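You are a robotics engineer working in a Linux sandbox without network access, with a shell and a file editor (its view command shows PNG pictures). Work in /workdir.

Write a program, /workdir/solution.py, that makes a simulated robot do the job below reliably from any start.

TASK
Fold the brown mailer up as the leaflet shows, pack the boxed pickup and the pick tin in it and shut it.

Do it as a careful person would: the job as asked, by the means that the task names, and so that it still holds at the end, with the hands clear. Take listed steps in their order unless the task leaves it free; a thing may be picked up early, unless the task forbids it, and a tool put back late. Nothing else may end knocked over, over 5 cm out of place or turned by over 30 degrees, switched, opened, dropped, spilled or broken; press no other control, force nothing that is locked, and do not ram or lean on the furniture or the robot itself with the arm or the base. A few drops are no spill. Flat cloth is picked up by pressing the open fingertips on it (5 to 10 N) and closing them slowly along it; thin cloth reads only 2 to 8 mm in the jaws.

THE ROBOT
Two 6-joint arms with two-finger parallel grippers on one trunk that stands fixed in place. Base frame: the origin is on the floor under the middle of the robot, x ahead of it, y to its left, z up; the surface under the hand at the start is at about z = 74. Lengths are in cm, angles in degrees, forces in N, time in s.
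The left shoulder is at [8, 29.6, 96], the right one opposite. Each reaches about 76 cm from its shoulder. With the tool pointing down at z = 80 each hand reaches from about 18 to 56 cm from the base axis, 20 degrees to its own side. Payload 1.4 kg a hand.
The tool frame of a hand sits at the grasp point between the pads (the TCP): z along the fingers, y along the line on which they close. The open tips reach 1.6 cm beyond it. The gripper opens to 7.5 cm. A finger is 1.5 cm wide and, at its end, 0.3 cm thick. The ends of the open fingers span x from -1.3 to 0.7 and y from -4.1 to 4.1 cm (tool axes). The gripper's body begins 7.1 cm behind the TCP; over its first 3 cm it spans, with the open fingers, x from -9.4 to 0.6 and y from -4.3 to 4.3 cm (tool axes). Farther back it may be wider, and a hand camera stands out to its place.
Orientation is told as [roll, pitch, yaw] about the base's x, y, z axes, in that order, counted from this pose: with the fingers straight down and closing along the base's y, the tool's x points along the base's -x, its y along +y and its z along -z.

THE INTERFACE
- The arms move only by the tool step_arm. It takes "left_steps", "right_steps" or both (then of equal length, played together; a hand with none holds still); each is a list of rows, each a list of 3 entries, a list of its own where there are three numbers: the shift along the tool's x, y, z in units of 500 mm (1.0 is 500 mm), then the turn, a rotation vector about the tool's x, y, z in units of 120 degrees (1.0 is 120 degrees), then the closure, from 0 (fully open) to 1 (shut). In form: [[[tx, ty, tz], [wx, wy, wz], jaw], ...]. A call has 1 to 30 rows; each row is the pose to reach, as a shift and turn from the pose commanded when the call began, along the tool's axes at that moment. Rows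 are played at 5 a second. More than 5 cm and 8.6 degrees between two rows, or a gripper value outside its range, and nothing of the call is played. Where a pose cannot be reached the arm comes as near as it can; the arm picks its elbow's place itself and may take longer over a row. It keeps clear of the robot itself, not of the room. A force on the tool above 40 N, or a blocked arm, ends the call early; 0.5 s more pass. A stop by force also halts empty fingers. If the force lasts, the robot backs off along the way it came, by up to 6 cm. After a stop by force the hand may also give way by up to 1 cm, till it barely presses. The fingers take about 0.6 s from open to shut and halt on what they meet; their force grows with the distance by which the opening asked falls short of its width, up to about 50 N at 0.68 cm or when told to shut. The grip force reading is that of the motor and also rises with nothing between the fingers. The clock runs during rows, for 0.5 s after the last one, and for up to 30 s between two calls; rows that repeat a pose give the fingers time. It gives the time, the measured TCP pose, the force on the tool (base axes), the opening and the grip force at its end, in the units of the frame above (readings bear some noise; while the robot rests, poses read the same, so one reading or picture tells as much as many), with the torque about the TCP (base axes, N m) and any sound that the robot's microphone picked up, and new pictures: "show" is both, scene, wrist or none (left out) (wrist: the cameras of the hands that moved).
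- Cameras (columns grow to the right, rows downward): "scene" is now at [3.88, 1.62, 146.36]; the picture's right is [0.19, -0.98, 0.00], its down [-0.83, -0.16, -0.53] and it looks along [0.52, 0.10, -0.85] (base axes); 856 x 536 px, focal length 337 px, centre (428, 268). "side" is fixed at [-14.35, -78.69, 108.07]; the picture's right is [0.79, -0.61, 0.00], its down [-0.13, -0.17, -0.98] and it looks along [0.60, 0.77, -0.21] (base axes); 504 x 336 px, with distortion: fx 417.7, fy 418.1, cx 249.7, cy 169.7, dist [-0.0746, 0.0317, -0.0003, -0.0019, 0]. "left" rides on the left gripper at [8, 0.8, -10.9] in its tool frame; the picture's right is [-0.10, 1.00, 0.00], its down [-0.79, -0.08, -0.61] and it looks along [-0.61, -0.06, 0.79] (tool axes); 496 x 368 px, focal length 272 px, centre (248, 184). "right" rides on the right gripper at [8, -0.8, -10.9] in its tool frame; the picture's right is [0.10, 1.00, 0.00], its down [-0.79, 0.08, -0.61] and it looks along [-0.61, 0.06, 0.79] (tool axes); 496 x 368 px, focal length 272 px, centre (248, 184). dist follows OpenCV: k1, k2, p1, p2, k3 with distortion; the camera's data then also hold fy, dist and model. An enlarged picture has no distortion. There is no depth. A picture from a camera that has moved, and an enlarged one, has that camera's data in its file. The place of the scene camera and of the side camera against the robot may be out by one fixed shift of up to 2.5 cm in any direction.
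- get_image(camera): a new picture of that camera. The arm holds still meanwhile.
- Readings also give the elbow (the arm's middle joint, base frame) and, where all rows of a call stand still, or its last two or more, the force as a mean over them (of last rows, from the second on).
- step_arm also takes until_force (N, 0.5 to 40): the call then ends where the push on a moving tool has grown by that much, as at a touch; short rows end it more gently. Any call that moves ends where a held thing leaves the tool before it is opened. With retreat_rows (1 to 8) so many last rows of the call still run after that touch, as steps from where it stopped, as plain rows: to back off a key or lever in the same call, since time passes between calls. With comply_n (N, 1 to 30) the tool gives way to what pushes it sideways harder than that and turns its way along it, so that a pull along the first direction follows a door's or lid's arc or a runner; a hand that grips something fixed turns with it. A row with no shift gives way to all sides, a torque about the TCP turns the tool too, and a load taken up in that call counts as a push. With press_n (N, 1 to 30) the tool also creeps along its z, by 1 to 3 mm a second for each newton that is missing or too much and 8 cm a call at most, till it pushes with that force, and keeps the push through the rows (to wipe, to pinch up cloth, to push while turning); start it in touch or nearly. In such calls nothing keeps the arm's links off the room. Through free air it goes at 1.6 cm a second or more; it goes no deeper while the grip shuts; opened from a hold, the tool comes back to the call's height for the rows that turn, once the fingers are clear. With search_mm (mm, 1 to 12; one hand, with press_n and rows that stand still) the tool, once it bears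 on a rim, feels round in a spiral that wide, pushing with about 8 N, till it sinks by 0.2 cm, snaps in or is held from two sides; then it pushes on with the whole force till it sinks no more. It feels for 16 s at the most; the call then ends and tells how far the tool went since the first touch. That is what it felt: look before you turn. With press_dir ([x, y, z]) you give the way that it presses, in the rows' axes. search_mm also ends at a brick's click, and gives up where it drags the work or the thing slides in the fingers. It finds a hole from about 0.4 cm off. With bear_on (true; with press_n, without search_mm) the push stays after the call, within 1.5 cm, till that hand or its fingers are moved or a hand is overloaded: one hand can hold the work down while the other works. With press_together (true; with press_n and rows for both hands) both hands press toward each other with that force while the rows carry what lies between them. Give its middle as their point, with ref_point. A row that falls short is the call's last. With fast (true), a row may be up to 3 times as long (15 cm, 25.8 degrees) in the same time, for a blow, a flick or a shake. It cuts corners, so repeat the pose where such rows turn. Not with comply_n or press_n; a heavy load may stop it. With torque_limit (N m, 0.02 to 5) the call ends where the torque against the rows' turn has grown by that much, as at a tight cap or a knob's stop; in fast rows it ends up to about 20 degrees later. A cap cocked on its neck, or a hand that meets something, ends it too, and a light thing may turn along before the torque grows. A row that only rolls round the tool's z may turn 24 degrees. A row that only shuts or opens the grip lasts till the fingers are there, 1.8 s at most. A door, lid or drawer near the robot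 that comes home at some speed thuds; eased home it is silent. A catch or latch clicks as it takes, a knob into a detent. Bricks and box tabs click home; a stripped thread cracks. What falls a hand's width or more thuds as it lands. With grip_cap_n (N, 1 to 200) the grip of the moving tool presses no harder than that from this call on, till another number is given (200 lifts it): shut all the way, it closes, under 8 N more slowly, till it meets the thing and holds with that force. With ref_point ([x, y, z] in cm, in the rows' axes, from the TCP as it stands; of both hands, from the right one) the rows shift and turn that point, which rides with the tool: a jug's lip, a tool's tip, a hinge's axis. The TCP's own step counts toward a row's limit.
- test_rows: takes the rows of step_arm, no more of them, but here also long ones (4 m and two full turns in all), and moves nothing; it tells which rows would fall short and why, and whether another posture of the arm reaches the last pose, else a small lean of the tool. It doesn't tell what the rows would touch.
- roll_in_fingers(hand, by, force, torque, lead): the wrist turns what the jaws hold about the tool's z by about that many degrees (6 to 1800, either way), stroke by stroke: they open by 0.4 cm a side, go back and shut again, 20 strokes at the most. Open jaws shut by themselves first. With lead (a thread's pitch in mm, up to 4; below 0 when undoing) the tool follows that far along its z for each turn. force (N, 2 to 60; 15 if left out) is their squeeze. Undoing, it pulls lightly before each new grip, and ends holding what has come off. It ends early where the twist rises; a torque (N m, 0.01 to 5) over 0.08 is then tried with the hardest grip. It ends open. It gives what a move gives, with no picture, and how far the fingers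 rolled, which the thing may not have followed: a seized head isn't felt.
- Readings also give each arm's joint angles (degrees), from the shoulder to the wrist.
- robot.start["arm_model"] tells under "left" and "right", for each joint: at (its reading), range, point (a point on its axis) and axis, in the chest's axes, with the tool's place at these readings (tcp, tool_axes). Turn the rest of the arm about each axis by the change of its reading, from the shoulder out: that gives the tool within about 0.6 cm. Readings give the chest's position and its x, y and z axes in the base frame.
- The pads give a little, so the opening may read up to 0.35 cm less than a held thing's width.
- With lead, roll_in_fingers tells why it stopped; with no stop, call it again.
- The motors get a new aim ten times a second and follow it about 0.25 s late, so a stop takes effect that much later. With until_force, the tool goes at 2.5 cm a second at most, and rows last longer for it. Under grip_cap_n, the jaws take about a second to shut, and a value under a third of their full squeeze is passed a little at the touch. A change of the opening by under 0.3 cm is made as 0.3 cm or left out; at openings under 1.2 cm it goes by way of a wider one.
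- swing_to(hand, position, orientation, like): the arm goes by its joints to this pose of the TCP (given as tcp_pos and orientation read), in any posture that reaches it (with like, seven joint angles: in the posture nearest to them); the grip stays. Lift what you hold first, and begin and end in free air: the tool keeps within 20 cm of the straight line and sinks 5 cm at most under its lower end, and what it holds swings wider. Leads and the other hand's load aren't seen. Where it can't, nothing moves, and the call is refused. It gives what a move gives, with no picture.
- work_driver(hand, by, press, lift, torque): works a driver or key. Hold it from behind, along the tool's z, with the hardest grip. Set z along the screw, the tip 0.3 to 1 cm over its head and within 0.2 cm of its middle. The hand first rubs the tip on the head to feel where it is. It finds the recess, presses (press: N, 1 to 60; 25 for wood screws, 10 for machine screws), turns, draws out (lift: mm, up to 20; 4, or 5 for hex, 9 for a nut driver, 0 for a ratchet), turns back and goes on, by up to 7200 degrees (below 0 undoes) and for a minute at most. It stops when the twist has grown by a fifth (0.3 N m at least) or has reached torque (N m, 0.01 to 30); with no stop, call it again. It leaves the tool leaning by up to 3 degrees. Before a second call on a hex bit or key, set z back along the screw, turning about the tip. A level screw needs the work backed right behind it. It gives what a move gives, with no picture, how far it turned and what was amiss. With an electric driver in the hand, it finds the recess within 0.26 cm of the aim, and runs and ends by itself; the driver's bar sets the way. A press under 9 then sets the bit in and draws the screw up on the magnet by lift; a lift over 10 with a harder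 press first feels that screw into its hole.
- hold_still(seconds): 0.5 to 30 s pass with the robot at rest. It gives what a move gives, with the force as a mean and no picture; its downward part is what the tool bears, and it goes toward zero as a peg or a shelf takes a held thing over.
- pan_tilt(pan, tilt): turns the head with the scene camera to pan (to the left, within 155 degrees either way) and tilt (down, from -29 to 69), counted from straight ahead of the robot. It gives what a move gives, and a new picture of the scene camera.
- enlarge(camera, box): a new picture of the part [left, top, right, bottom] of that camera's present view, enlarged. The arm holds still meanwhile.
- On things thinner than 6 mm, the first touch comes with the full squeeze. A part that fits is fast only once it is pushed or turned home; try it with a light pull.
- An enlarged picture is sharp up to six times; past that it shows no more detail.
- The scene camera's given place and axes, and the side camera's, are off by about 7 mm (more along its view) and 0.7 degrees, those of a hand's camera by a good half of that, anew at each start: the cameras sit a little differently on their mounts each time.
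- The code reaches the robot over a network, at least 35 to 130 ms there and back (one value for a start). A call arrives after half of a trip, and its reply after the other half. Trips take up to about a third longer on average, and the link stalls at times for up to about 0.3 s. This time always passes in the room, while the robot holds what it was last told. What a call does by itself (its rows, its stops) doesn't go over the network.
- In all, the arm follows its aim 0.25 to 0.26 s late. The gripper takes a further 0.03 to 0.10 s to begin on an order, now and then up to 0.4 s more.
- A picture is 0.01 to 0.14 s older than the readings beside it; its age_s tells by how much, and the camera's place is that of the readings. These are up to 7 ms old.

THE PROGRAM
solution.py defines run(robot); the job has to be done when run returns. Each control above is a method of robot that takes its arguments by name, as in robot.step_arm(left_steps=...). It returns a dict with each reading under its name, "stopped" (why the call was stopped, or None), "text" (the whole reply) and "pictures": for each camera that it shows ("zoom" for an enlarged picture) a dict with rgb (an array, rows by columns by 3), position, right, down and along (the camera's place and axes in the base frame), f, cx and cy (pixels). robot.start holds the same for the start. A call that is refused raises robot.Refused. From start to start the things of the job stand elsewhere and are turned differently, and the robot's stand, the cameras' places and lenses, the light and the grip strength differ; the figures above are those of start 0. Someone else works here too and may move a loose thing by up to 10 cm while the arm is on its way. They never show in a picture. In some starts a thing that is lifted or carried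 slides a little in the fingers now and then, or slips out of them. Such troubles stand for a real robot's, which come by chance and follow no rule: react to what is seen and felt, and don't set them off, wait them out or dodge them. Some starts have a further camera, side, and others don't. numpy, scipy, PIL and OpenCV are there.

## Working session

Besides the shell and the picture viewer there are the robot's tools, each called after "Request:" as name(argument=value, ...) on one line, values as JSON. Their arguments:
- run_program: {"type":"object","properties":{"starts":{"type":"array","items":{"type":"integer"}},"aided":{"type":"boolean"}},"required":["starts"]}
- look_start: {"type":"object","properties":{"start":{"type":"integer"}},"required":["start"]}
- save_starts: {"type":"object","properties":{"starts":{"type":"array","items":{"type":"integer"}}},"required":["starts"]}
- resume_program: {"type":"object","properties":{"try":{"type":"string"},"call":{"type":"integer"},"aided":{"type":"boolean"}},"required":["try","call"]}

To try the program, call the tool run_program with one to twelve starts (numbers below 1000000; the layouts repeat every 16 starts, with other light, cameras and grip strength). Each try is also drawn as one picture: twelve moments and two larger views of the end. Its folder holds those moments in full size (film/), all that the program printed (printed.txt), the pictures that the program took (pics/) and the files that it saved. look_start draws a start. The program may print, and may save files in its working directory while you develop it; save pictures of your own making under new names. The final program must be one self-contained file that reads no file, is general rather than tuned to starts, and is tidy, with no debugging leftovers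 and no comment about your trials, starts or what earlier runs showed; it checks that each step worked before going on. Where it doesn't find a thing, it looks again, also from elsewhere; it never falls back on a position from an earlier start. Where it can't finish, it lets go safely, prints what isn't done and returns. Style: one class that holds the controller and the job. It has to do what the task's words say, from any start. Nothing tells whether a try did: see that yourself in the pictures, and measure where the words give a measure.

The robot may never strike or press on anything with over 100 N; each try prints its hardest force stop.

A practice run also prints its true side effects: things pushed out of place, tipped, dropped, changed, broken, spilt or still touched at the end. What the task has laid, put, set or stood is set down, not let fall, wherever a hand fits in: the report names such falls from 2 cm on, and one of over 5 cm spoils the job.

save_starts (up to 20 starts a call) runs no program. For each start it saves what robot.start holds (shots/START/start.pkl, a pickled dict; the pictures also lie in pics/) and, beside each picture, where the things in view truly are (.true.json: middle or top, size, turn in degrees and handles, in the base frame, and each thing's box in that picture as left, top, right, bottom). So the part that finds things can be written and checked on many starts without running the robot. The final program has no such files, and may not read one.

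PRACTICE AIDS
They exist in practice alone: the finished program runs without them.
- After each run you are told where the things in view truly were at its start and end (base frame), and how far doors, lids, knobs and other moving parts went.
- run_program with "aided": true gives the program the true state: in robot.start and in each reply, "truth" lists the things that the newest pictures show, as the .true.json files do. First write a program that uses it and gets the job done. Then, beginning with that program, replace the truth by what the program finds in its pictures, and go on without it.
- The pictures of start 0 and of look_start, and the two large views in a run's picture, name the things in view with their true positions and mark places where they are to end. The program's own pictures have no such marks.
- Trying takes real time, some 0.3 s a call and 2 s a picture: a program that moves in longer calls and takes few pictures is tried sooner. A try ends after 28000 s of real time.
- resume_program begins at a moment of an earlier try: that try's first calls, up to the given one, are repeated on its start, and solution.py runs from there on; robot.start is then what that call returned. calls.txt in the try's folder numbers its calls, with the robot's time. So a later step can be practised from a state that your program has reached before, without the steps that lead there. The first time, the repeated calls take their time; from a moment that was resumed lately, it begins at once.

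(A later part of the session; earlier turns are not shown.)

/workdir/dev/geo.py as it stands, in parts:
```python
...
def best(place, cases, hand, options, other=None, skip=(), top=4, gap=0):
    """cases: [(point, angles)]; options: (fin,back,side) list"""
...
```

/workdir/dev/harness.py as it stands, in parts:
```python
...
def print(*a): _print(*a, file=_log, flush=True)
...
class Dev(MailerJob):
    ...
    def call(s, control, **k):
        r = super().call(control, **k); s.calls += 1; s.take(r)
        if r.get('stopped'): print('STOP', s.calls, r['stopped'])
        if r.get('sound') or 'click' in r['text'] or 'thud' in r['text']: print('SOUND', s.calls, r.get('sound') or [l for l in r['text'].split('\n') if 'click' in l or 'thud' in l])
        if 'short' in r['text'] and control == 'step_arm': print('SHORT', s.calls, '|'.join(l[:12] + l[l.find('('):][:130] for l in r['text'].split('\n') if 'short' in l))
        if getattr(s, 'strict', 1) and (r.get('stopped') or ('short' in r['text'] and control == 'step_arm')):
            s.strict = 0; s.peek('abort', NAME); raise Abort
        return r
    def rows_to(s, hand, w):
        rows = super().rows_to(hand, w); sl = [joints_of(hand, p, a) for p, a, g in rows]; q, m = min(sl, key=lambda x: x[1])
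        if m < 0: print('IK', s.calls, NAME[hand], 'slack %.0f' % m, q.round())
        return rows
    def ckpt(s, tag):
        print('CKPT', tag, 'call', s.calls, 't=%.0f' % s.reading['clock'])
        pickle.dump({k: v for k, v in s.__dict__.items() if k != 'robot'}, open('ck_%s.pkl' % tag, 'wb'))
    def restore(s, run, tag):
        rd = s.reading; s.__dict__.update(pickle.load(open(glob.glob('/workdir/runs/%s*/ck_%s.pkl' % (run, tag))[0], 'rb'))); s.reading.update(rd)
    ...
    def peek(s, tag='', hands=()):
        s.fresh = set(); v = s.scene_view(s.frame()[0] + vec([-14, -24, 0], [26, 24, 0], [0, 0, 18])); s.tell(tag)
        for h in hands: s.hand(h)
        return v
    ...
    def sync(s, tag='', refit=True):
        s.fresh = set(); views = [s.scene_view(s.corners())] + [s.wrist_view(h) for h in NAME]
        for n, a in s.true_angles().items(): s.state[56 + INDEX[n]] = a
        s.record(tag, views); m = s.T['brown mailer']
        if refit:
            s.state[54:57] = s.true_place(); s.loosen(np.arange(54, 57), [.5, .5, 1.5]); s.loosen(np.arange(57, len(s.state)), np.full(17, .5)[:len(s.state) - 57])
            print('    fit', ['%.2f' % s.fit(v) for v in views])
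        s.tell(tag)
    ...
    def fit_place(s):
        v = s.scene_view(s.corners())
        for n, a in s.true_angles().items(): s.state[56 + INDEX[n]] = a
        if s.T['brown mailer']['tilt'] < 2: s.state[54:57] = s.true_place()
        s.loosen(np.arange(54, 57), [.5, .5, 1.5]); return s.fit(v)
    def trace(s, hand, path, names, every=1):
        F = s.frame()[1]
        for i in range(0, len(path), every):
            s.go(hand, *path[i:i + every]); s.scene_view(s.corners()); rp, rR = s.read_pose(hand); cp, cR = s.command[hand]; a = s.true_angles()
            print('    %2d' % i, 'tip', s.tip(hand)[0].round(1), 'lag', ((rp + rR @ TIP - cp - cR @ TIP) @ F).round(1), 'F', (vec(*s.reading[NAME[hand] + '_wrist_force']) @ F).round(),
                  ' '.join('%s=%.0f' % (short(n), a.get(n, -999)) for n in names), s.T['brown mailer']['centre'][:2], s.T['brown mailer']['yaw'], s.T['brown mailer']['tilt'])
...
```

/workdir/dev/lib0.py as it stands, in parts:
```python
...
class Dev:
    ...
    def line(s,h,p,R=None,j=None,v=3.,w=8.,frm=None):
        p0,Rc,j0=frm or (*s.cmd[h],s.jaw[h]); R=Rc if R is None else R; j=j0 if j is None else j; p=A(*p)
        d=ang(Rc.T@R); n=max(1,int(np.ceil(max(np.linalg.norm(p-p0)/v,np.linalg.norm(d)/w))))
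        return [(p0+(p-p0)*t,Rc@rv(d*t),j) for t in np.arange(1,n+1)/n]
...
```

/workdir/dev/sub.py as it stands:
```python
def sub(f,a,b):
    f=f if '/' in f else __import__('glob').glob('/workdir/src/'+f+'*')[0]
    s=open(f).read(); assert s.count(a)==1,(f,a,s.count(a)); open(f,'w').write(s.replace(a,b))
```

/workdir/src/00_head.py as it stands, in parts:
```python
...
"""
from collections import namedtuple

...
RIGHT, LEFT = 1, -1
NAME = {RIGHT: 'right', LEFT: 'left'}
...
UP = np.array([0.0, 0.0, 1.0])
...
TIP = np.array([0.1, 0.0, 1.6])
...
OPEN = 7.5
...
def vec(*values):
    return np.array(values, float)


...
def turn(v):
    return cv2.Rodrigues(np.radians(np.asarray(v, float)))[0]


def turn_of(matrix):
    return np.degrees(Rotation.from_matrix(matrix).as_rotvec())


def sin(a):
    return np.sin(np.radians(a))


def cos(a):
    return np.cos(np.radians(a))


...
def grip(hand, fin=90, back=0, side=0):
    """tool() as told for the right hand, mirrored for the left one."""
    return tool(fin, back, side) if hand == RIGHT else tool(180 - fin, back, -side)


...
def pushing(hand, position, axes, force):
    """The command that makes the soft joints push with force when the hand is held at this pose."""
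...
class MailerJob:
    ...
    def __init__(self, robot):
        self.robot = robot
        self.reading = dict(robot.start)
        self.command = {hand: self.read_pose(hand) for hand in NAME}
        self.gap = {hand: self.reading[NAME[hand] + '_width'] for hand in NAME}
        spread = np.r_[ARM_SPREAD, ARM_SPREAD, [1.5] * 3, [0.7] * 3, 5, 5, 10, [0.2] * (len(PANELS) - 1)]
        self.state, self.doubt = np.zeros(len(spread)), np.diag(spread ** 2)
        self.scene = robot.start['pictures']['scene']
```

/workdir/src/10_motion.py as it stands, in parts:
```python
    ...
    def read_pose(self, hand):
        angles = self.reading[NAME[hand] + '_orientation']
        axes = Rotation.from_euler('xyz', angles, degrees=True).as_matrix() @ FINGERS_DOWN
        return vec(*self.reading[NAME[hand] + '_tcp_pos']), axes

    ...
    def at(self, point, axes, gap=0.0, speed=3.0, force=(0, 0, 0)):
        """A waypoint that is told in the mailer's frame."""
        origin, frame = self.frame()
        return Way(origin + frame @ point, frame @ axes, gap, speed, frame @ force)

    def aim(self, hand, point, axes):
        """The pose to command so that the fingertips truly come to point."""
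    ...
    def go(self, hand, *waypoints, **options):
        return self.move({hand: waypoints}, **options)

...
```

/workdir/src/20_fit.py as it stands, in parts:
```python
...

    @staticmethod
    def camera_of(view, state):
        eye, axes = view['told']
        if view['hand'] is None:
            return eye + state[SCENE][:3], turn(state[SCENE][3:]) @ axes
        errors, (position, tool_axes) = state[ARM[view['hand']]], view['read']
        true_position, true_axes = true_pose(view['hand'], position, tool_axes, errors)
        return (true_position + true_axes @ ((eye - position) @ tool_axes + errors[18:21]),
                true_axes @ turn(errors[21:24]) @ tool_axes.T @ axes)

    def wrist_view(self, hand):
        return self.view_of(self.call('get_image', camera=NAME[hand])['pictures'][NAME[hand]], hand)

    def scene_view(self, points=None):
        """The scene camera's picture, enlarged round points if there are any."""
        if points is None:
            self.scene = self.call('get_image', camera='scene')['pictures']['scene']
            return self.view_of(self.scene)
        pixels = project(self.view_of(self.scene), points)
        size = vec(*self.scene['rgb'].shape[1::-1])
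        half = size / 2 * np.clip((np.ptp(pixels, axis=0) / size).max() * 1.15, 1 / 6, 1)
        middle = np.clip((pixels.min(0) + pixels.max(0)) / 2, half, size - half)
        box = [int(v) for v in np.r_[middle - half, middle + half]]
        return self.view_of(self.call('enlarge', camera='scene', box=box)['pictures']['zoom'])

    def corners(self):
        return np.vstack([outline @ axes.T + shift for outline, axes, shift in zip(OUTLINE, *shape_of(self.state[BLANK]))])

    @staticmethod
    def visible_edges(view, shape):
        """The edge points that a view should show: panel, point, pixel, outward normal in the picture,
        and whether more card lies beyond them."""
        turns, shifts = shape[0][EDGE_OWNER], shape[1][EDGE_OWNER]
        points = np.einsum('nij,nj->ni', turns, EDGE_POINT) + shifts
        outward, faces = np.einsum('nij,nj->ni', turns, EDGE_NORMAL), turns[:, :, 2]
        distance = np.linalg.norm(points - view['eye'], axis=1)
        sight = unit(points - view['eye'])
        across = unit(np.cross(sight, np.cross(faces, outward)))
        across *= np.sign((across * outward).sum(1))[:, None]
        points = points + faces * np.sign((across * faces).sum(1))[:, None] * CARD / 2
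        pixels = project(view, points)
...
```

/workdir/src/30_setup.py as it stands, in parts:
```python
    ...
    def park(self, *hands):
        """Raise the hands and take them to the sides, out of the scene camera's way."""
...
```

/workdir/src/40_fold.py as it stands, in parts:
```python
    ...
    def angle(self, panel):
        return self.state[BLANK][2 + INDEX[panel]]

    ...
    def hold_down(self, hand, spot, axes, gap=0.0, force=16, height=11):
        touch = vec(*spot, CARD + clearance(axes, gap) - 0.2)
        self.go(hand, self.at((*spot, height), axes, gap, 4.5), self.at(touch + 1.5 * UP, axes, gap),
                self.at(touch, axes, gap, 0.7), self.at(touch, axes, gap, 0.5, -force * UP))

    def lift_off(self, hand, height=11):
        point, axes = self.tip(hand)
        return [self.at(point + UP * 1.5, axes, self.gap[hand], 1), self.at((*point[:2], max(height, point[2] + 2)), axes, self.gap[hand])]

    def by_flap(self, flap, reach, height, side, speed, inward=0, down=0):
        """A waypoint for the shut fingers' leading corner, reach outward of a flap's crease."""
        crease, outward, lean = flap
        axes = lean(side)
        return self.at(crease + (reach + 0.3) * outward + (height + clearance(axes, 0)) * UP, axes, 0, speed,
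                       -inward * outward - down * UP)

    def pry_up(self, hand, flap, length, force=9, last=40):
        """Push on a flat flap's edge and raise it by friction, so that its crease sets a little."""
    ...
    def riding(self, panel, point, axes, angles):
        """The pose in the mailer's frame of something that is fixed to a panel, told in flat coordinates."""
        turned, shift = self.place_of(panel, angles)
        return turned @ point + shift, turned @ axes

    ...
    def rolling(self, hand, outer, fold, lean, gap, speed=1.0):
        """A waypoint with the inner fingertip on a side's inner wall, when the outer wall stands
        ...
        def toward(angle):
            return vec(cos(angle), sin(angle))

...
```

View /tmp/a.png

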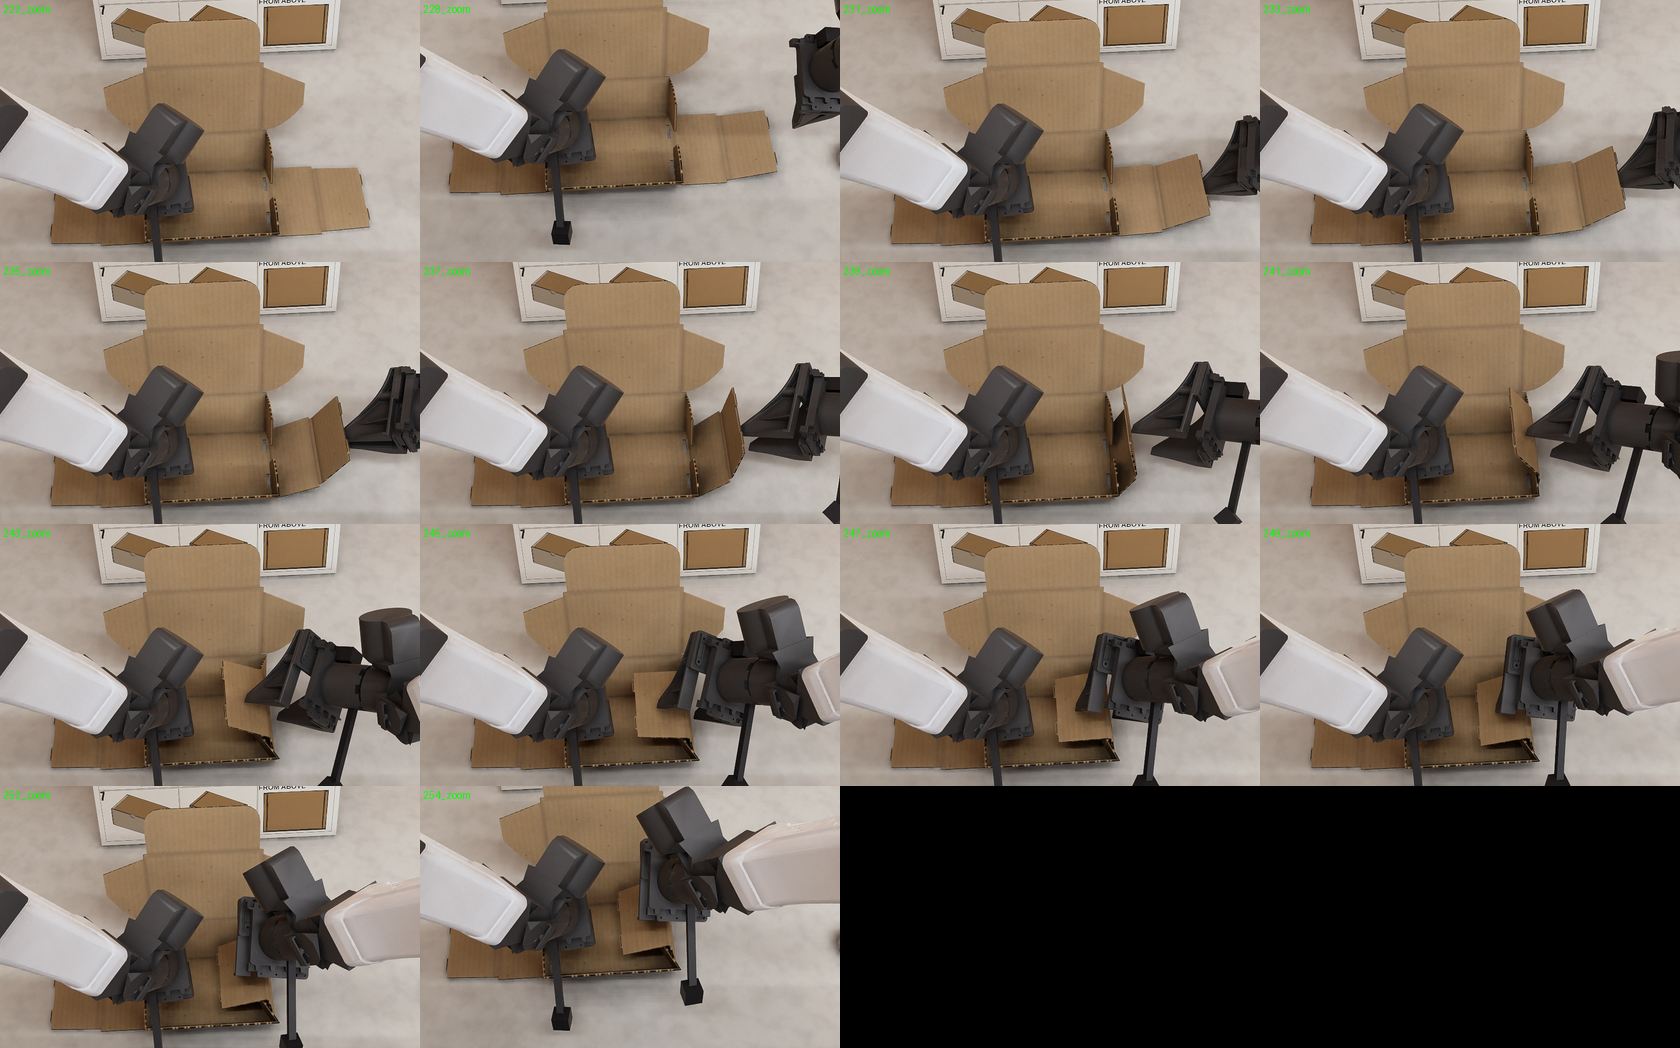

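```bash
cd /workdir
python3 - <<'E'
import sys; sys.path.insert(0,'dev')
from sub import sub
sub('40','def rolling(self, hand, outer, fold, lean, gap, speed=1.0):','def rolling(self, hand, outer, fold, radius, lean, gap, speed=1.0):')
sub('40','+ 4.7 * toward(outer + fold)','+ radius * toward(outer + fold)')
E
cat > dev/e24.py <<'E'
def run(robot):
    d=Dev(robot); d.restore('040','ears')
    for h in (RIGHT,LEFT):
        N=[(n,h) for n in ('outer','top','inner','front ear','back ear')]+['front','back']
        d.hold_down(-h,(-4.3*h,0),grip(-h,90,30,12),0,20,13); d.fit_place()
        flap=(vec(16.3*h,0,0),vec(h,0,0),lambda sd:grip(h,90,15,sd))
        d.go(h,d.by_flap(flap,8,9,0,4.5)); d.pry_up(h,flap,7.28,9,52); d.peek('pried')
        d.go(h,d.by_flap(flap,8.5,1.5,40,2),d.by_flap(flap,8.2,.1,40,.7),d.by_flap(flap,5.5,.1,48,.7))
        d.go(h,*[d.rolling(h,*p) for p in ((6,25,5,52,0),(15,37,5.3,55,0),(30,42,5.5,60,2),(45,48,5.5,62,5),(60,55,5.5,62,7.5))])
        path=[d.rolling(h,*p) for p in ((75,62,5.5,58,7.5),(86,72,5.3,50,7.5),(88,88,5,40,7.5),(80,98,4.5,35,7.5),(78,110,4.3,28,7.5),(82,122,4.3,20,6.5),(86,135,4.3,12,5),(90,148,4.5,5,None),(90,165,4.7,0,None),(90,180,4.7,0,None))]
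        d.trace(h,path,N,1 if h==RIGHT else 5)
        w=path[-1]; d.go(h,w._replace(gap=0),w._replace(gap=0),grip_cap_n=30); d.peek('pinch',(h,))
        d.go(h,w._replace(gap=3),w._replace(gap=3)); d.peek('open')
        d.go(h,*d.lift_off(h,13)); d.go(-h,*d.lift_off(-h,13)); d.park(); d.sync('side'); d.ckpt('side%d'%h)
E
dev/mk e24
```

```text
(no output)
```

Request:
resume_program(try="040", call=175, aided=true)

```text
refused: try: one of 032_start13, 033_start13, 034_start13, 035_start13, 036_start13, 037_start13, 038_start13, 039_start13, 040_start13, 041_start13, 042_start13, 043_start13
```

```bash
cd /workdir; dev/l
```

```text
== runs/043_start13
pried      t=345 [37.7, 0.4, 74.1] -87.0 0 front=70 back=60 lid?=5 Rfe=91 Rbe=86 Rw?=13 Ri=13 Lfe=90 Lbe=86 Lw?=-1
     0 tip [21.3 -0.3  2.9] lag [ 0.3  0.1 -0.4] F [ 1. -0. -0.] Ro=6 Rt=5 Ri=21 Rfe=91 Rbe=86 front=70 back=60 [37.7, 0.4] -87.0 0
     1 tip [20.  -0.4  5.4] lag [ 0.3  0.1 -0.5] F [ 3.  3. -2.] Ro=14 Rt=8 Ri=25 Rfe=91 Rbe=86 front=70 back=60 [37.7, 0.4] -87.0 0
     2 tip [18.2 -0.5  7.2] lag [ 0.3  0.  -0.4] F [ 2.  3. -2.] Ro=31 Rt=10 Ri=27 Rfe=91 Rbe=86 front=70 back=60 [37.7, 0.4] -87.0 0
     3 tip [15.7 -0.6  7.9] lag [ 0.1 -0.1 -0.3] F [ 4.  2. -1.] Ro=52 Rt=9 Ri=26 Rfe=91 Rbe=86 front=70 back=60 [37.7, 0.4] -87.0 0
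     4 tip [12.8 -0.6  7.9] lag [-0.  -0.1  0.1] F [ 2. -0.  2.] Ro=72 Rt=8 Ri=24 Rfe=91 Rbe=86 front=70 back=60 [37.7, 0.4] -87.0 0
     5 tip [ 9.6 -0.6  7.7] lag [-0.  -0.1 -0. ] F [ 1.  2. -1.] Ro=91 Rt=7 Ri=23 Rfe=92 Rbe=91 front=70 back=60 [37.7, 0.4] -87.0 0
     6 tip [ 7.3 -0.5  6.9] lag [-0.   0.   0.1] F [ 3. -1. -2.] Ro=100 Rt=15 Ri=33 Rfe=124 Rbe=110 front=69 back=61 [37.7, 0.4] -87.0 0
     7 tip [ 6.7 -0.4  6. ] lag [-0.2  0.1  0.1] F [0. 1. 0.] Ro=100 Rt=39 Ri=37 Rfe=123 Rbe=112 front=67 back=61 [37.7, 0.4] -87.0 0
     8 tip [ 6.5 -0.3  5.5] lag [-0.4  0.3  0.3] F [ 0. -1.  1.] Ro=99 Rt=54 Ri=38 Rfe=115 Rbe=111 front=67 back=61 [37.7, 0.4] -87.0 0
     9 tip [ 6.4 -0.1  5.1] lag [-0.7  0.5  0.6] F [ 3. -1.  8.] Ro=100 Rt=42 Ri=61 Rfe=122 Rbe=112 front=66 back=61 [37.7, 0.4] -87.0 0
    10 tip [ 6.5 -0.1  4.8] lag [-0.9  0.4  1. ] F [  9. -11.  26.] Ro=101 Rt=26 Ri=80 Rfe=121 Rbe=113 front=66 back=61 [37.7, 0.4] -87.0 0
STOP 206 stopped in row 2 (right hand): the force on the tool passed its limit at 49 N (the readings are from after the stop); the commanded pose is now the measured one
abort      t=365 [38.0, 0.8, 74.1] -86.0 0 front=66 back=60 lid?=5 Rfe=119 Rbe=112 Rw=13 Ro=101 Rt=20 Ri=86 Lfe=90 Lbe=86 Lw?=-1
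     right tip [6.27 0.45 5.88] lag [-1.09  0.98  2.06] rot [2.3 0.8 0.6] F [ 5.7 -7.2 23.3] w 3.65
     left tip [-4.45 -0.06  0.39] lag [3.01 3.66 2.32] rot [ 8.4 -7.1  1.3] F [-1.1 -1.5  6.3] w 0.0
```

Request:
resume_program(try="040_start13", call=175, aided=true)

```text
start 13: the program ran to its end; ended at 363 s after 25 calls; force stops 0; side effects: spares box is still touched; spares box right side is still touched; spares box right inner is still touched; picture: runs/044_start13/film.png
truly, at the start (base frame, cm): brown mailer middle [35.2, -3.3, 74.1], turned -79.0 degrees; boxed pickup middle [46.8, 24.4, 75.3], turned -12.0 degrees; brown mailer inside top [35.6, -3.2, 74.3], turned -79.0 degrees; pick tin middle [36.5, -35.6, 74.8], turned 139.0 degrees; brown mailer left outer wall middle [32.9, 9.3, 74.1], turned to -0.0 degrees (shut 90.0, open 0.0); brown mailer left wall top middle [32.2, 13.0, 74.1], turned to 0.0 degrees (shut 90.0, open 0.0); brown mailer left front ear middle [24.3, 6.4, 74.1], turned to -0.0 degrees (shut 90.0, open 0.0); brown mailer left inner wall middle [31.5, 16.6, 74.1], turned to 0.0 degrees (shut 90.0, open 0.0); brown mailer left back ear middle [41.9, 9.6, 74.1], turned to 0.0 degrees (shut 90.0, open 0.0); brown mailer front wall middle [26.3, -5.0, 74.1], turned to 0.0 degrees (shut 90.0, open 0.0); brown mailer back wall middle [44.2, -1.6, 74.1], turned to -0.0 degrees (shut 90.0, open 0.0); brown mailer right wall top middle [38.3, -19.6, 74.1], turned to 0.0 degrees (shut 90.0, open 0.0); brown mailer right inner wall middle [38.9, -23.3, 74.1], turned to 0.0 degrees (shut 90.0, open 0.0); brown mailer right front ear middle [28.5, -16.3, 74.1], turned to -0.0 degrees (shut 90.0, open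 0.0); brown mailer right outer wall middle [37.6, -15.9, 74.1], turned to -0.0 degrees (shut 90.0, open 0.0); brown mailer left lid wing middle [51.0, 10.6, 74.1], turned to 0.0 degrees (shut 90.0, open 0.0)
truly, at the end (base frame, cm): brown mailer middle [37.8, 0.4, 74.1], turned -87.0 degrees; boxed pickup middle [40.0, 43.9, 75.3], turned -11.0 degrees; brown mailer inside top [38.2, 0.4, 74.3], turned -87.0 degrees; pick tin middle [36.5, -35.6, 74.8], turned 139.0 degrees; brown mailer right inner wall middle [38.2, -6.6, 78.9], turned to 109.3 degrees (shut 90.0, open 0.0); brown mailer right wall top middle [38.3, -8.8, 81.3], turned to 33.8 degrees (shut 90.0, open 0.0); brown mailer right outer wall middle [38.4, -9.0, 77.6], turned to 89.5 degrees (shut 90.0, open 0.0); brown mailer right front ear middle [33.8, -8.9, 78.2], turned to 89.6 degrees (shut 90.0, open 0.0); brown mailer right back ear middle [43.4, -8.3, 78.3], turned to 89.8 degrees (shut 90.0, open 0.0); brown mailer left front ear middle [32.7, 9.1, 78.2], turned to 90.5 degrees (shut 90.0, open 0.0); brown mailer left back ear middle [42.3, 9.8, 78.3], turned to 85.6 degrees (shut 90.0, open 0.0); brown mailer front wall middle [30.9, 0.0, 77.3], turned to 68.1 degrees (shut 90.0, open 0.0); brown mailer left outer wall middle [37.0, 13.2, 74.2], turned to 0.0 degrees (shut 90.0, open 0.0); brown mailer back wall middle [45.1, 0.8, 77.2], turned to 60.8 degrees (shut 90.0, open 0.0); brown mailer left wall top middle [36.8, 16.9, 74.2], turned to 0.2 degrees (shut 90.0, open 0.0); brown mailer right lid wing middle [49.1, -9.7, 85.4], turned to 13.1 degrees (shut 90.0, open 0.0)
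truly, parts that move: brown mailer left outer wall turns from 90 (shut) to 0 (open) degrees: -0 at the start, -0 to -0 on the way, 0 at the end; brown mailer left wall top turns from 90 (shut) to 0 (open) degrees: 0 at the start, 0 to 0.2 on the way, 0.2 at the end; brown mailer left front ear turns from 90 (shut) to 0 (open) degrees: -0 at the start, -0 to 90.5 on the way, 90.5 at the end; brown mailer left inner wall turns from 90 (shut) to 0 (open) degrees: 0 at the start, 0 to 0.2 on the way, 0.2 at the end; brown mailer left back ear turns from 90 (shut) to 0 (open) degrees: 0 at the start, 0 to 85.6 on the way, 85.6 at the end; brown mailer front wall turns from 90 (shut) to 0 (open) degrees: 0 at the start, 0 to 70 on the way, 68.1 at the end; brown mailer back wall turns from 90 (shut) to 0 (open) degrees: -0 at the start, -0 to 60.8 on the way, 60.8 at the end; brown mailer right wall top turns from 90 (shut) to 0 (open) degrees: 0 at the start, -0.2 to 39.9 on the way, 33.8 at the end
```

```bash
cd /workdir; dev/l
```

```text
== runs/044_start13
pried      t=345 [37.7, 0.4, 74.1] -87.0 0 front=70 back=60 lid?=5 Rfe=91 Rbe=86 Rw?=13 Ri=14 Lfe=90 Lbe=86 Lw?=-1
     0 tip [ 9.  -0.6  8.2] lag [-0.1 -0.1 -0. ] F [ 2.  2. -1.] Ro=91 Rt=8 Ri=25 Rfe=92 Rbe=91 front=70 back=60 [37.7, 0.4] -87.0 0
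     1 tip [ 7.  -0.6  7.1] lag [-0.1 -0.1  0.2] F [ 2. -1.  2.] Ro=99 Rt=15 Ri=35 Rfe=118 Rbe=107 front=69 back=61 [37.7, 0.4] -87.0 0
     2 tip [ 6.7 -0.5  6.1] lag [-0.3 -0.   0.3] F [ 1. -2. -1.] Ro=99 Rt=31 Ri=40 Rfe=119 Rbe=108 front=68 back=61 [37.7, 0.4] -87.0 0
     3 tip [ 8.  -0.3  6.3] lag [-0.7  0.2  0.6] F [-2.  1.  1.] Ro=92 Rt=33 Ri=45 Rfe=96 Rbe=95 front=68 back=61 [37.7, 0.4] -87.0 0
     4 tip [ 8.7 -0.4  5.8] lag [-0.6  0.1  0.5] F [-1. -0. -0.] Ro=86 Rt=38 Ri=60 Rfe=91 Rbe=87 front=68 back=61 [37.7, 0.4] -87.0 0
     5 tip [ 8.2 -0.3  5.2] lag [-0.6  0.2  0.4] F [ 2. -2.  3.] Ro=89 Rt=40 Ri=71 Rfe=91 Rbe=90 front=68 back=61 [37.7, 0.4] -87.0 0
     6 tip [ 7.6 -0.1  4.6] lag [-0.6  0.4  0.4] F [ 1. -2.  2.] Ro=87 Rt=35 Ri=91 Rfe=88 Rbe=88 front=68 back=61 [37.7, 0.4] -87.0 0
STOP 199 stopped in row 2 (right hand): the held thing left the tool; the commanded pose is now the measured one
abort      t=363 [37.8, 0.4, 74.1] -87.0 0 front=68 back=61 lid?=5 Rfe=90 Rbe=90 Rw=13 Ro=90 Rt=34 Ri=109 Lfe=90 Lbe=86 Lw?=-1
     right tip [7.76 0.06 4.  ] lag [-0.4   0.56 -0.14] rot [ 1.6 -6.9 -0. ] F [ 1.4 -0.8  3. ] w 3.42
     left tip [-4.2   0.05  0.49] lag [3.27 3.77 2.42] rot [ 8.5 -7.7  1.3] F [-0.8  0.1  2.5] w 0.0
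```

```bash
cd /workdir; python3 - <<'E'
s=open('src/10_motion.py').read()
a=s.index('    def rows_to'); b=s.index('    def go(')
s=s[:a]+'''    @staticmethod
    def rows_between(start, end, speed):
        """Evenly spaced rows of (position, axes, gap) that take the fingertips along a straight line."""
        tips = [position + axes @ TIP for position, axes, _ in (start, end)]
        twist = turn_of(start[1].T @ end[1])
        count = int(max(np.linalg.norm(tips[1] - tips[0]) / speed, np.linalg.norm(twist) / min(8, 3 + 2 * speed))) + 1
        rows = []
        for share in np.arange(1, count + 1) / count:
            axes = start[1] @ turn(twist * share)
            rows.append((tips[0] + (tips[1] - tips[0]) * share - axes @ TIP, axes, start[2] + (end[2] - start[2]) * share))
        return rows

    def rows_to(self, hand, waypoints):
        rows = [(*self.command[hand], self.gap[hand])]
        for point, axes, gap, speed, force in waypoints:
            rows += self.rows_between(rows[-1], (*pushing(hand, *self.aim(hand, point, axes), force), gap), speed)
        return rows[1:]

    def move(self, paths, **options):
        """Play each hand's waypoints, both hands at once. False if the robot stopped on the way.
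        Card that slips from between the fingers is no reason to stop."""
        rows = {hand: self.rows_to(hand, waypoints) for hand, waypoints in paths.items()}
        while rows:
            count = min(30, max(map(len, rows.values())))
            parts = {hand: (path + path[-1:] * count)[:count] for hand, path in rows.items()}
            steps = {NAME[hand] + '_steps': [
                [((position - self.command[hand][0]) @ self.command[hand][1] / 50).tolist(),
                 (turn_of(self.command[hand][1].T @ axes) / 120).tolist(), float(np.clip(1 - gap / OPEN, 0, 1))]
                for position, axes, gap in part] for hand, part in parts.items()}
            reply = self.call('step_arm', **steps, **options)
            stop = reply['stopped'] or ''
            if stop:
                count = int((re.findall(r'row (\\d+)', stop) or [count])[0])
            for hand, part in parts.items():
                self.command[hand], self.gap[hand] = part[count - 1][:2], part[count - 1][2]
            rows = {hand: path[count:] for hand, path in rows.items() if path[count:]}
            if 'held thing' in stop and not self.carrying:
                rows = {hand: self.rows_between((*self.read_pose(hand), self.gap[hand]), (*self.command[hand], self.gap[hand]), 2)
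                        + rows.get(hand, []) for hand in NAME}
                self.command = {hand: self.read_pose(hand) for hand in NAME}
            elif stop or 'out of reach' in reply['text']:
                self.command.update({hand: self.read_pose(hand) for hand in (NAME if stop else parts)})
                return False
        return True

'''+s[b:]
open('src/10_motion.py','w').write(s)
import sys; sys.path.insert(0,'dev')
from sub import sub
sub('00','from collections import namedtuple','import re\nfrom collections import namedtuple')
sub('00',"        self.scene = robot.start['pictures']['scene']\n","        self.scene = robot.start['pictures']['scene']\n        self.carrying = False\n")
sub('dev/harness.py',"and (r.get('stopped') or (","and (r.get('stopped') and 'held thing' not in r['stopped'] or (")
sub('dev/harness.py',"print('STOP', s.calls, r['stopped'])","print('STOP', s.calls, r['stopped'][:90])")
E
sed -i 's/d.trace(h,path,N,1 if h==RIGHT else 5)/d.go(h,*path[:6]); d.trace(h,path[6:],N,1 if h==RIGHT else 4)/' dev/e24.py
dev/mk e24
```

```text
(no output)
```

Request:
resume_program(try="044_start13", call=175, aided=true)

```text
start 13: the program ran to its end; ended at 415 s after 52 calls; force stops 0; side effects: none; picture: runs/045_start13/film.png
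truly, at the start (base frame, cm): brown mailer middle [35.2, -3.3, 74.1], turned -79.0 degrees; boxed pickup middle [46.8, 24.4, 75.3], turned -12.0 degrees; brown mailer inside top [35.6, -3.2, 74.3], turned -79.0 degrees; pick tin middle [36.5, -35.6, 74.8], turned 139.0 degrees; brown mailer left outer wall middle [32.9, 9.3, 74.1], turned to -0.0 degrees (shut 90.0, open 0.0); brown mailer left wall top middle [32.2, 13.0, 74.1], turned to 0.0 degrees (shut 90.0, open 0.0); brown mailer left front ear middle [24.3, 6.4, 74.1], turned to -0.0 degrees (shut 90.0, open 0.0); brown mailer left inner wall middle [31.5, 16.6, 74.1], turned to 0.0 degrees (shut 90.0, open 0.0); brown mailer left back ear middle [41.9, 9.6, 74.1], turned to 0.0 degrees (shut 90.0, open 0.0); brown mailer front wall middle [26.3, -5.0, 74.1], turned to 0.0 degrees (shut 90.0, open 0.0); brown mailer back wall middle [44.2, -1.6, 74.1], turned to -0.0 degrees (shut 90.0, open 0.0); brown mailer right wall top middle [38.3, -19.6, 74.1], turned to 0.0 degrees (shut 90.0, open 0.0); brown mailer right inner wall middle [38.9, -23.3, 74.1], turned to 0.0 degrees (shut 90.0, open 0.0); brown mailer right front ear middle [28.5, -16.3, 74.1], turned to -0.0 degrees (shut 90.0, open 0.0); brown mailer right outer wall middle [37.6, -15.9, 74.1], turned to -0.0 degrees (shut 90.0, open 0.0); brown mailer left lid wing middle [51.0, 10.6, 74.1], turned to 0.0 degrees (shut 90.0, open 0.0)
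truly, at the end (base frame, cm): brown mailer middle [36.6, 0.7, 74.1], turned -86.0 degrees; boxed pickup middle [40.0, 43.9, 75.3], turned -11.0 degrees; brown mailer inside top [37.0, 0.7, 74.3], turned -86.0 degrees; pick tin middle [36.5, -35.6, 74.8], turned 139.0 degrees; brown mailer left wall top middle [35.7, 14.8, 79.5], turned to 31.4 degrees (shut 90.0, open 0.0); brown mailer left inner wall middle [35.9, 12.2, 82.0], turned to 62.3 degrees (shut 90.0, open 0.0); brown mailer right wall top middle [37.5, -14.3, 78.6], turned to 26.9 degrees (shut 90.0, open 0.0); brown mailer right inner wall middle [37.4, -12.3, 81.6], turned to 63.8 degrees (shut 90.0, open 0.0); brown mailer left lid wing middle [46.2, 12.1, 85.6], turned to -0.9 degrees (shut 90.0, open 0.0); brown mailer left outer wall middle [35.9, 12.4, 76.7], turned to 47.0 degrees (shut 90.0, open 0.0); brown mailer left front ear middle [31.5, 9.4, 78.2], turned to 88.7 degrees (shut 90.0, open 0.0); brown mailer right outer wall middle [37.4, -11.4, 76.2], turned to 37.0 degrees (shut 90.0, open 0.0); brown mailer left back ear middle [40.7, 10.2, 78.2], turned to 85.6 degrees (shut 90.0, open 0.0); brown mailer right front ear middle [32.7, -8.8, 78.2], turned to 84.1 degrees (shut 90.0, open 0.0); brown mailer right lid wing middle [47.0, -9.4, 85.8], turned to 13.0 degrees (shut 90.0, open 0.0); brown mailer right back ear middle [41.9, -8.5, 78.2], turned to 78.0 degrees (shut 90.0, open 0.0)
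truly, parts that move: brown mailer left outer wall turns from 90 (shut) to 0 (open) degrees: -0 at the start, -0 to 89.3 on the way, 47 at the end; brown mailer left wall top turns from 90 (shut) to 0 (open) degrees: 0 at the start, 0 to 55.6 on the way, 31.4 at the end; brown mailer left front ear turns from 90 (shut) to 0 (open) degrees: -0 at the start, -0 to 93.9 on the way, 88.7 at the end; brown mailer left inner wall turns from 90 (shut) to 0 (open) degrees: 0 at the start, 0 to 110.9 on the way, 62.3 at the end; brown mailer left back ear turns from 90 (shut) to 0 (open) degrees: 0 at the start, 0 to 90.2 on the way, 85.6 at the end; brown mailer front wall turns from 90 (shut) to 0 (open) degrees: 0 at the start, 0 to 70 on the way, 68.5 at the end; brown mailer back wall turns from 90 (shut) to 0 (open) degrees: -0 at the start, -0 to 65.7 on the way, 65.7 at the end; brown mailer right wall top turns from 90 (shut) to 0 (open) degrees: 0 at the start, -0.2 to 53.6 on the way, 26.9 at the end
```

```bash
cd /workdir; dev/l
```

```text
== runs/045_start13
pried      t=345 [37.7, 0.4, 74.1] -87.0 0 front=70 back=60 lid?=5 Rfe=91 Rbe=86 Rw?=13 Ri=14 Lfe=90 Lbe=86 Lw?=-1
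     0 tip [7.3 0.2 4.9] lag [-1.   0.7  0.7] F [ 0. -2.  4.] Ro=91 Rt=36 Ri=82 Rfe=101 Rbe=94 front=70 back=61 [37.7, 0.4] -87.0 0
     1 tip [7.7 0.  4. ] lag [-0.1  0.5  0.6] F [ 4. -5. 12.] Ro=89 Rt=39 Ri=102 Rfe=90 Rbe=90 front=69 back=61 [37.7, 0.4] -87.0 0
     2 tip [ 8.  -0.   3.6] lag [-0.3  0.5  0.9] F [ 7. -8. 28.] Ro=90 Rt=36 Ri=111 Rfe=89 Rbe=90 front=69 back=61 [37.7, 0.4] -87.0 0
     3 tip [8.4 0.  3.4] lag [-0.6  0.5  1. ] F [ 1. -8. 29.] Ro=90 Rt=34 Ri=114 Rfe=89 Rbe=90 front=69 back=61 [37.7, 0.4] -87.0 0
pinch      t=362 [37.7, 0.4, 74.1] -87.0 0 front=69 back=61 lid?=5 Rfe=89 Rbe=90 Rw=13 Ro=90 Rt=36 Ri=112 Lfe=90 Lbe=86 Lw?=-1
     right tip [8.34 0.04 3.38] lag [-0.63  0.55  1.  ] rot [ 1.2  1.2 -0.8] F [  3.8 -10.1  26.4] w 2.94
open       t=364 [37.7, 0.4, 74.1] -87.0 0 front=69 back=61 lid?=5 Rfe=89 Rbe=89 Rw=13 Ro=89 Rt=33 Ri=111 Lfe=90 Lbe=86 Lw?=-1
STOP 198 stopped in row 6 (right hand): the held thing left the tool; the commanded pose is now the
    fit ['0.71', '0.52', '0.74']
side       t=372 [37.1, 0.9, 74.1] -87.0 0 front?=69 back?=63 lid?=5 Rfe=91 Rbe=86 Rw=13 Ro=48 Rt=27 Ri=64 Lfe=90 Lbe=86 Lw=-1
CKPT side1 call 204 t=372
pried      t=390 [37.1, 0.9, 74.1] -87.0 0 front=69 back=65 lid?=5 Rfe=90 Rbe=81 Rw=13 Ro=30 Rt=35 Ri=88 Lfe=90 Lbe?=86 Lw?=-1 Lt=7 Li=7
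     0 tip [-8.5 -0.5  3.2] lag [0.5 0.  0.9] F [-3. -9. 37.] Lo=89 Lt=40 Li=109 Lfe=89 Lbe=90 front=68 back=65 [37.1, 0.9] -87.0 0
pinch      t=405 [37.1, 0.9, 74.1] -87.0 0 front=69 back=65 lid?=5 Rfe=89 Rbe=82 Rw?=13 Ro=30 Rt=35 Ri=88 Lfe=89 Lbe=89 Lw?=-1 Lo=89 Lt=38 Li=109
     left tip [-8.36 -0.49  3.23] lag [0.61 0.02 0.87] rot [-0.1 -1.6  0.4] F [-4.8 -9.9 37. ] w 3.01
open       t=406 [37.1, 0.9, 74.1] -87.0 0 front=69 back=65 lid?=5 Rfe=89 Rbe=82 Rw?=13 Ro=30 Rt=35 Ri=88 Lfe=89 Lbe=89 Lw?=-1 Lo=89 Lt=35 Li=111
STOP 221 stopped in row 6 (left hand): the held thing left the tool; the commanded pose is now the 
    fit ['0.60', '0.54', '0.40']
side       t=414 [36.6, 0.7, 74.1] -86.0 0 front?=68 back?=66 lid?=5 Rfe=84 Rbe=78 Rw=13 Ro=37 Rt=27 Ri=64 Lfe=89 Lbe=86 Lw=-1 Lo=47 Lt=31 Li=62
CKPT side-1 call 227 t=414
```

```bash
cd /workdir
cat > dev/g9.py <<'E'
exec(open('/workdir/dev/geo.py').read())
h=RIGHT
def A(b,f=70):
    a={'back':b,'front':f,'lid':5,('wing',1):10,('wing',-1):0}
    for s in (1,-1): a['back ear',s]=a['front ear',s]=88
    return a
other=(vec(-4,-1,.4),grip(-h,180,20,0),0)
for X,r in ((7.3,3.5),(7.3,5),(6.5,4)):
    print('back',X,r)
    cases=[((X,5.64+r*cos(b)+.6*sin(b),r*sin(b)-.6*cos(b)),A(b)) for b in (60,75,92)]+[((X,5.64+r*cos(45)+.6,r*sin(45)-.6),A(60))]
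    best((37.5,0,-90),cases,h,[(f,b,s) for f in (70,90,110,130) for b in (-10,0,10,20) for s in (45,55,65,75)],other,[(h,'back')],5)
for X,r in ((5,5.5),(7,5.5)):
    print('front',X,r)
    cases=[((X,-5.64-r*cos(b)-.6*sin(b),r*sin(b)-.6*cos(b)),A(80,b)) for b in (62,75,92)]
    best((37.5,0,-90),cases,h,[(180,b,s) for b in (15,25,35,45) for s in (0,-10,-20,-30)],other,[(h,'front')],5)
E
python3 dev/g9.py
```

```text
back 7.3 3.5
    (90, -10, 65) -0.0 R:Rbe/finger
    (110, 10, 65) -0.0 R:Rbe/finger
    (110, 20, 65) -0.1 R:Rbe/tip
    (90, 0, 65) -0.1 R:Rbe/tip
    (110, 0, 55) -0.1 R:Rw/finger
back 7.3 5
    (110, 10, 75) -0.0 R:Rbe/finger
    (90, -10, 75) -0.1 R:Rbe/finger
    (90, -10, 65) -0.1 R:Rw/body
    (70, 0, 75) -0.1 R:Rbe/finger
    (110, 20, 65) -0.1 R:Rbe/tip
back 6.5 4
    (90, 0, 65) -0.0 R:Rbe/finger
    (110, 10, 65) -0.1 R:Rbe/finger
    (110, 20, 65) -0.1 R:Rw/body
    (130, 20, 65) -0.1 R:Rbe/finger
    (90, -10, 65) -0.1 R:Rw/body
front 5 5.5
    (180, 35, -30) 1.5 R:deck/body
    (180, 25, -30) 1.5 hands:finger/body
    (180, 15, -30) 1.3 hands:finger/body
    (180, 45, -30) 1.3 R:Rfe/finger
    (180, 45, -20) 1.1 R:Rfe/finger
front 7 5.5
    (180, 15, -30) 0.9 R:Rfe/tip
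    (180, 25, -30) 0.6 R:Rfe/finger
    (180, 15, -20) 0.5 hands:finger/body
    (180, 25, -20) 0.5 R:Rfe/finger
    (180, 35, -30) 0.2 R:Rfe/finger
```

```bash
cd /workdir; cat > dev/g9.py <<'E'
exec(open('/workdir/dev/geo.py').read())
h=RIGHT
def A(b,f=70):
    a={'back':b,'front':f,'lid':5,('wing',1):0,('wing',-1):0}
    for s in (1,-1): a['back ear',s]=a['front ear',s]=88
    return a
other=(vec(-4,-1,.4),grip(-h,180,20,0),0)
for X,r in ((7.6,2.8),(7.6,3.6),(7.6,4.5)):
    print('back',X,r)
    cases=[((X,5.64+r*cos(b)+.6*sin(b),r*sin(b)-.6*cos(b)),A(b)) for b in (60,75,92)]+[((X,5.64+r*cos(60)+2,r*sin(60)-.6),A(60))]
    best((37.5,0,-90),cases,h,[(f,b,s) for f in (90,105,120) for b in (-10,0,10,20) for s in (55,62,68,74)],other,[(h,'back'),(h,('back ear',h))],6)
E
python3 dev/g9.py
```

```text
back 7.6 2.8
    (90, 0, 68) 0.6 R:Rw/body
    (90, 10, 68) 0.5 R:table/body
    (105, 10, 68) 0.3 R:Rw/body
    (90, 20, 68) 0.3 R:table/body
    (105, 20, 68) 0.3 R:table/body
    (120, 20, 68) 0.3 R:table/body
back 7.6 3.6
    (90, 20, 68) 0.5 R:Rw/body
    (90, 10, 68) 0.4 R:Rw/body
    (90, 0, 74) 0.3 R:table/body
    (90, 0, 68) 0.3 R:Rw/body
    (105, 20, 68) 0.2 R:Rw/body
    (90, 10, 74) 0.2 R:table/body
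back 7.6 4.5
    (90, 20, 74) 0.9 R:table/body
    (105, 20, 74) 0.9 R:table/body
    (90, 10, 74) 0.8 R:Rw/body
    (90, 0, 74) 0.7 R:Rw/body
    (120, 20, 74) 0.5 R:Rw/body
    (90, -10, 74) 0.4 R:Rw/body
```

```bash
cd /workdir; cat >> src/40_fold.py <<'E'

    def square_wall(self, hand, wall, upright=90):
        """Take a leaning wall by its ear and stand it up."""
        ear, toward = (wall + ' ear', hand), 1 if wall == 'back' else -1

        def on_ear(angle, gap, above=0.0, speed=1.0):
            point, _ = self.riding(ear, vec(12 * hand, 9.8 * toward, 0), np.eye(3), {wall: angle, ear: 88})
            axes = grip(hand, 90, angle - 40 if wall == 'back' else 20, 0)
            return self.at(point + above * UP, axes, gap, speed)

        first = self.angle(wall)
        self.go(hand, on_ear(first, 3.5, 7, 4), on_ear(first, 3.5, 0, 1.5))
        self.go(hand, on_ear(first, 0), on_ear(first, 0), grip_cap_n=12)
        self.go(hand, *[on_ear(angle, 0, 0, 0.6) for angle in np.linspace(first, upright, 4)[1:]])
        self.go(hand, on_ear(upright, 3.5), on_ear(upright, 3.5), on_ear(upright - 8, 3.5, 7, 2))
E
cat > dev/e25.py <<'E'
def run(robot):
    d=Dev(robot); d.restore('040','ears'); d.carrying=False
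    for h in (RIGHT,LEFT):
        N=[(n,h) for n in ('outer','top','inner','front ear','back ear')]+['front','back']
        d.hold_down(-h,(-4.3*h,0),grip(-h,90,30,12),0,20,13); d.fit_place()
        if h==RIGHT:
            for w in ('front','back'): d.square_wall(h,w); d.peek(w)
            d.ckpt('square')
        flap=(vec(16.3*h,0,0),vec(h,0,0),lambda sd:grip(h,90,15,sd))
        d.go(h,d.by_flap(flap,8,9,0,4.5)); d.pry_up(h,flap,7.28,9,52); d.peek('pried')
        d.go(h,d.by_flap(flap,8.5,1.5,40,2),d.by_flap(flap,8.2,.1,40,.7),d.by_flap(flap,5.5,.1,48,.7))
        d.go(h,*[d.rolling(h,*p) for p in ((6,25,5,52,0),(15,37,5.3,55,0),(30,42,5.5,60,2),(45,48,5.5,62,5),(60,55,5.5,62,7.5))])
        path=[d.rolling(h,*p) for p in ((75,62,5.5,58,7.5),(86,72,5.3,50,7.5),(88,88,5,40,7.5),(80,98,4.5,35,7.5),(78,110,4.3,28,7.5),(82,122,4.3,20,6.5),(86,135,4.3,12,5),(90,148,4.5,5,None),(90,165,4.7,0,None),(90,180,4.7,0,None))]
        d.trace(h,path[:6],N,3); d.trace(h,path[6:],N,1 if h==RIGHT else 4)
        w=path[-1]; d.go(h,w._replace(gap=0),w._replace(gap=0),grip_cap_n=30); d.peek('pinch',(h,))
        d.go(h,w._replace(gap=3),w._replace(gap=3)); d.peek('open')
        d.go(h,*d.lift_off(h,13)); d.go(-h,*d.lift_off(-h,13)); d.park(); d.sync('side'); d.ckpt('side%d'%h)
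E
dev/mk e25
```

```text
(no output)
```

Request:
resume_program(try="045_start13", call=175, aided=true)

```text
start 13: the program ran to its end; ended at 435 s after 67 calls; force stops 0; side effects: none; picture: runs/046_start13/film.png
truly, at the start (base frame, cm): brown mailer middle [35.2, -3.3, 74.1], turned -79.0 degrees; boxed pickup middle [46.8, 24.4, 75.3], turned -12.0 degrees; brown mailer inside top [35.6, -3.2, 74.3], turned -79.0 degrees; pick tin middle [36.5, -35.6, 74.8], turned 139.0 degrees; brown mailer left outer wall middle [32.9, 9.3, 74.1], turned to -0.0 degrees (shut 90.0, open 0.0); brown mailer left wall top middle [32.2, 13.0, 74.1], turned to 0.0 degrees (shut 90.0, open 0.0); brown mailer left front ear middle [24.3, 6.4, 74.1], turned to -0.0 degrees (shut 90.0, open 0.0); brown mailer left inner wall middle [31.5, 16.6, 74.1], turned to 0.0 degrees (shut 90.0, open 0.0); brown mailer left back ear middle [41.9, 9.6, 74.1], turned to 0.0 degrees (shut 90.0, open 0.0); brown mailer front wall middle [26.3, -5.0, 74.1], turned to 0.0 degrees (shut 90.0, open 0.0); brown mailer back wall middle [44.2, -1.6, 74.1], turned to -0.0 degrees (shut 90.0, open 0.0); brown mailer right wall top middle [38.3, -19.6, 74.1], turned to 0.0 degrees (shut 90.0, open 0.0); brown mailer right inner wall middle [38.9, -23.3, 74.1], turned to 0.0 degrees (shut 90.0, open 0.0); brown mailer right front ear middle [28.5, -16.3, 74.1], turned to -0.0 degrees (shut 90.0, open 0.0); brown mailer right outer wall middle [37.6, -15.9, 74.1], turned to -0.0 degrees (shut 90.0, open 0.0); brown mailer left lid wing middle [51.0, 10.6, 74.1], turned to 0.0 degrees (shut 90.0, open 0.0)
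truly, at the end (base frame, cm): brown mailer middle [37.0, 0.3, 74.1], turned -88.0 degrees; boxed pickup middle [40.0, 43.9, 75.3], turned -11.0 degrees; brown mailer inside top [37.4, 0.4, 74.3], turned -88.0 degrees; pick tin middle [36.5, -35.6, 74.8], turned 139.0 degrees; brown mailer right wall top middle [37.5, -14.3, 79.0], turned to 33.1 degrees (shut 90.0, open 0.0); brown mailer left wall top middle [36.5, 14.2, 79.7], turned to 36.9 degrees (shut 90.0, open 0.0); brown mailer right inner wall middle [37.4, -11.8, 81.6], turned to 64.9 degrees (shut 90.0, open 0.0); brown mailer left inner wall middle [36.6, 11.3, 81.9], turned to 61.4 degrees (shut 90.0, open 0.0); brown mailer left lid wing middle [43.7, 11.3, 86.4], turned to -0.9 degrees (shut 90.0, open 0.0); brown mailer right lid wing middle [43.8, -10.1, 86.5], turned to 13.1 degrees (shut 90.0, open 0.0); brown mailer left outer wall middle [36.6, 11.9, 76.8], turned to 49.4 degrees (shut 90.0, open 0.0); brown mailer right outer wall middle [37.4, -11.6, 76.4], turned to 41.2 degrees (shut 90.0, open 0.0); brown mailer left front ear middle [32.9, 9.3, 77.9], turned to 87.9 degrees (shut 90.0, open 0.0); brown mailer right front ear middle [33.6, -8.7, 77.9], turned to 90.6 degrees (shut 90.0, open 0.0); brown mailer left back ear middle [40.4, 9.6, 77.8], turned to 85.6 degrees (shut 90.0, open 0.0); brown mailer right back ear middle [41.0, -8.7, 77.8], turned to 86.4 degrees (shut 90.0, open 0.0)
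truly, parts that move: brown mailer left outer wall turns from 90 (shut) to 0 (open) degrees: -0 at the start, -0 to 91.2 on the way, 49.4 at the end; brown mailer left wall top turns from 90 (shut) to 0 (open) degrees: 0 at the start, 0 to 76.4 on the way, 36.9 at the end; brown mailer left front ear turns from 90 (shut) to 0 (open) degrees: -0 at the start, -0 to 117.4 on the way, 87.9 at the end; brown mailer left inner wall turns from 90 (shut) to 0 (open) degrees: 0 at the start, 0 to 112.6 on the way, 61.4 at the end; brown mailer left back ear turns from 90 (shut) to 0 (open) degrees: 0 at the start, 0 to 96.9 on the way, 85.6 at the end; brown mailer front wall turns from 90 (shut) to 0 (open) degrees: 0 at the start, 0 to 85.2 on the way, 82.1 at the end; brown mailer back wall turns from 90 (shut) to 0 (open) degrees: -0 at the start, -0 to 89.5 on the way, 82.2 at the end; brown mailer right wall top turns from 90 (shut) to 0 (open) degrees: 0 at the start, -0.2 to 66.2 on the way, 33.1 at the end
```

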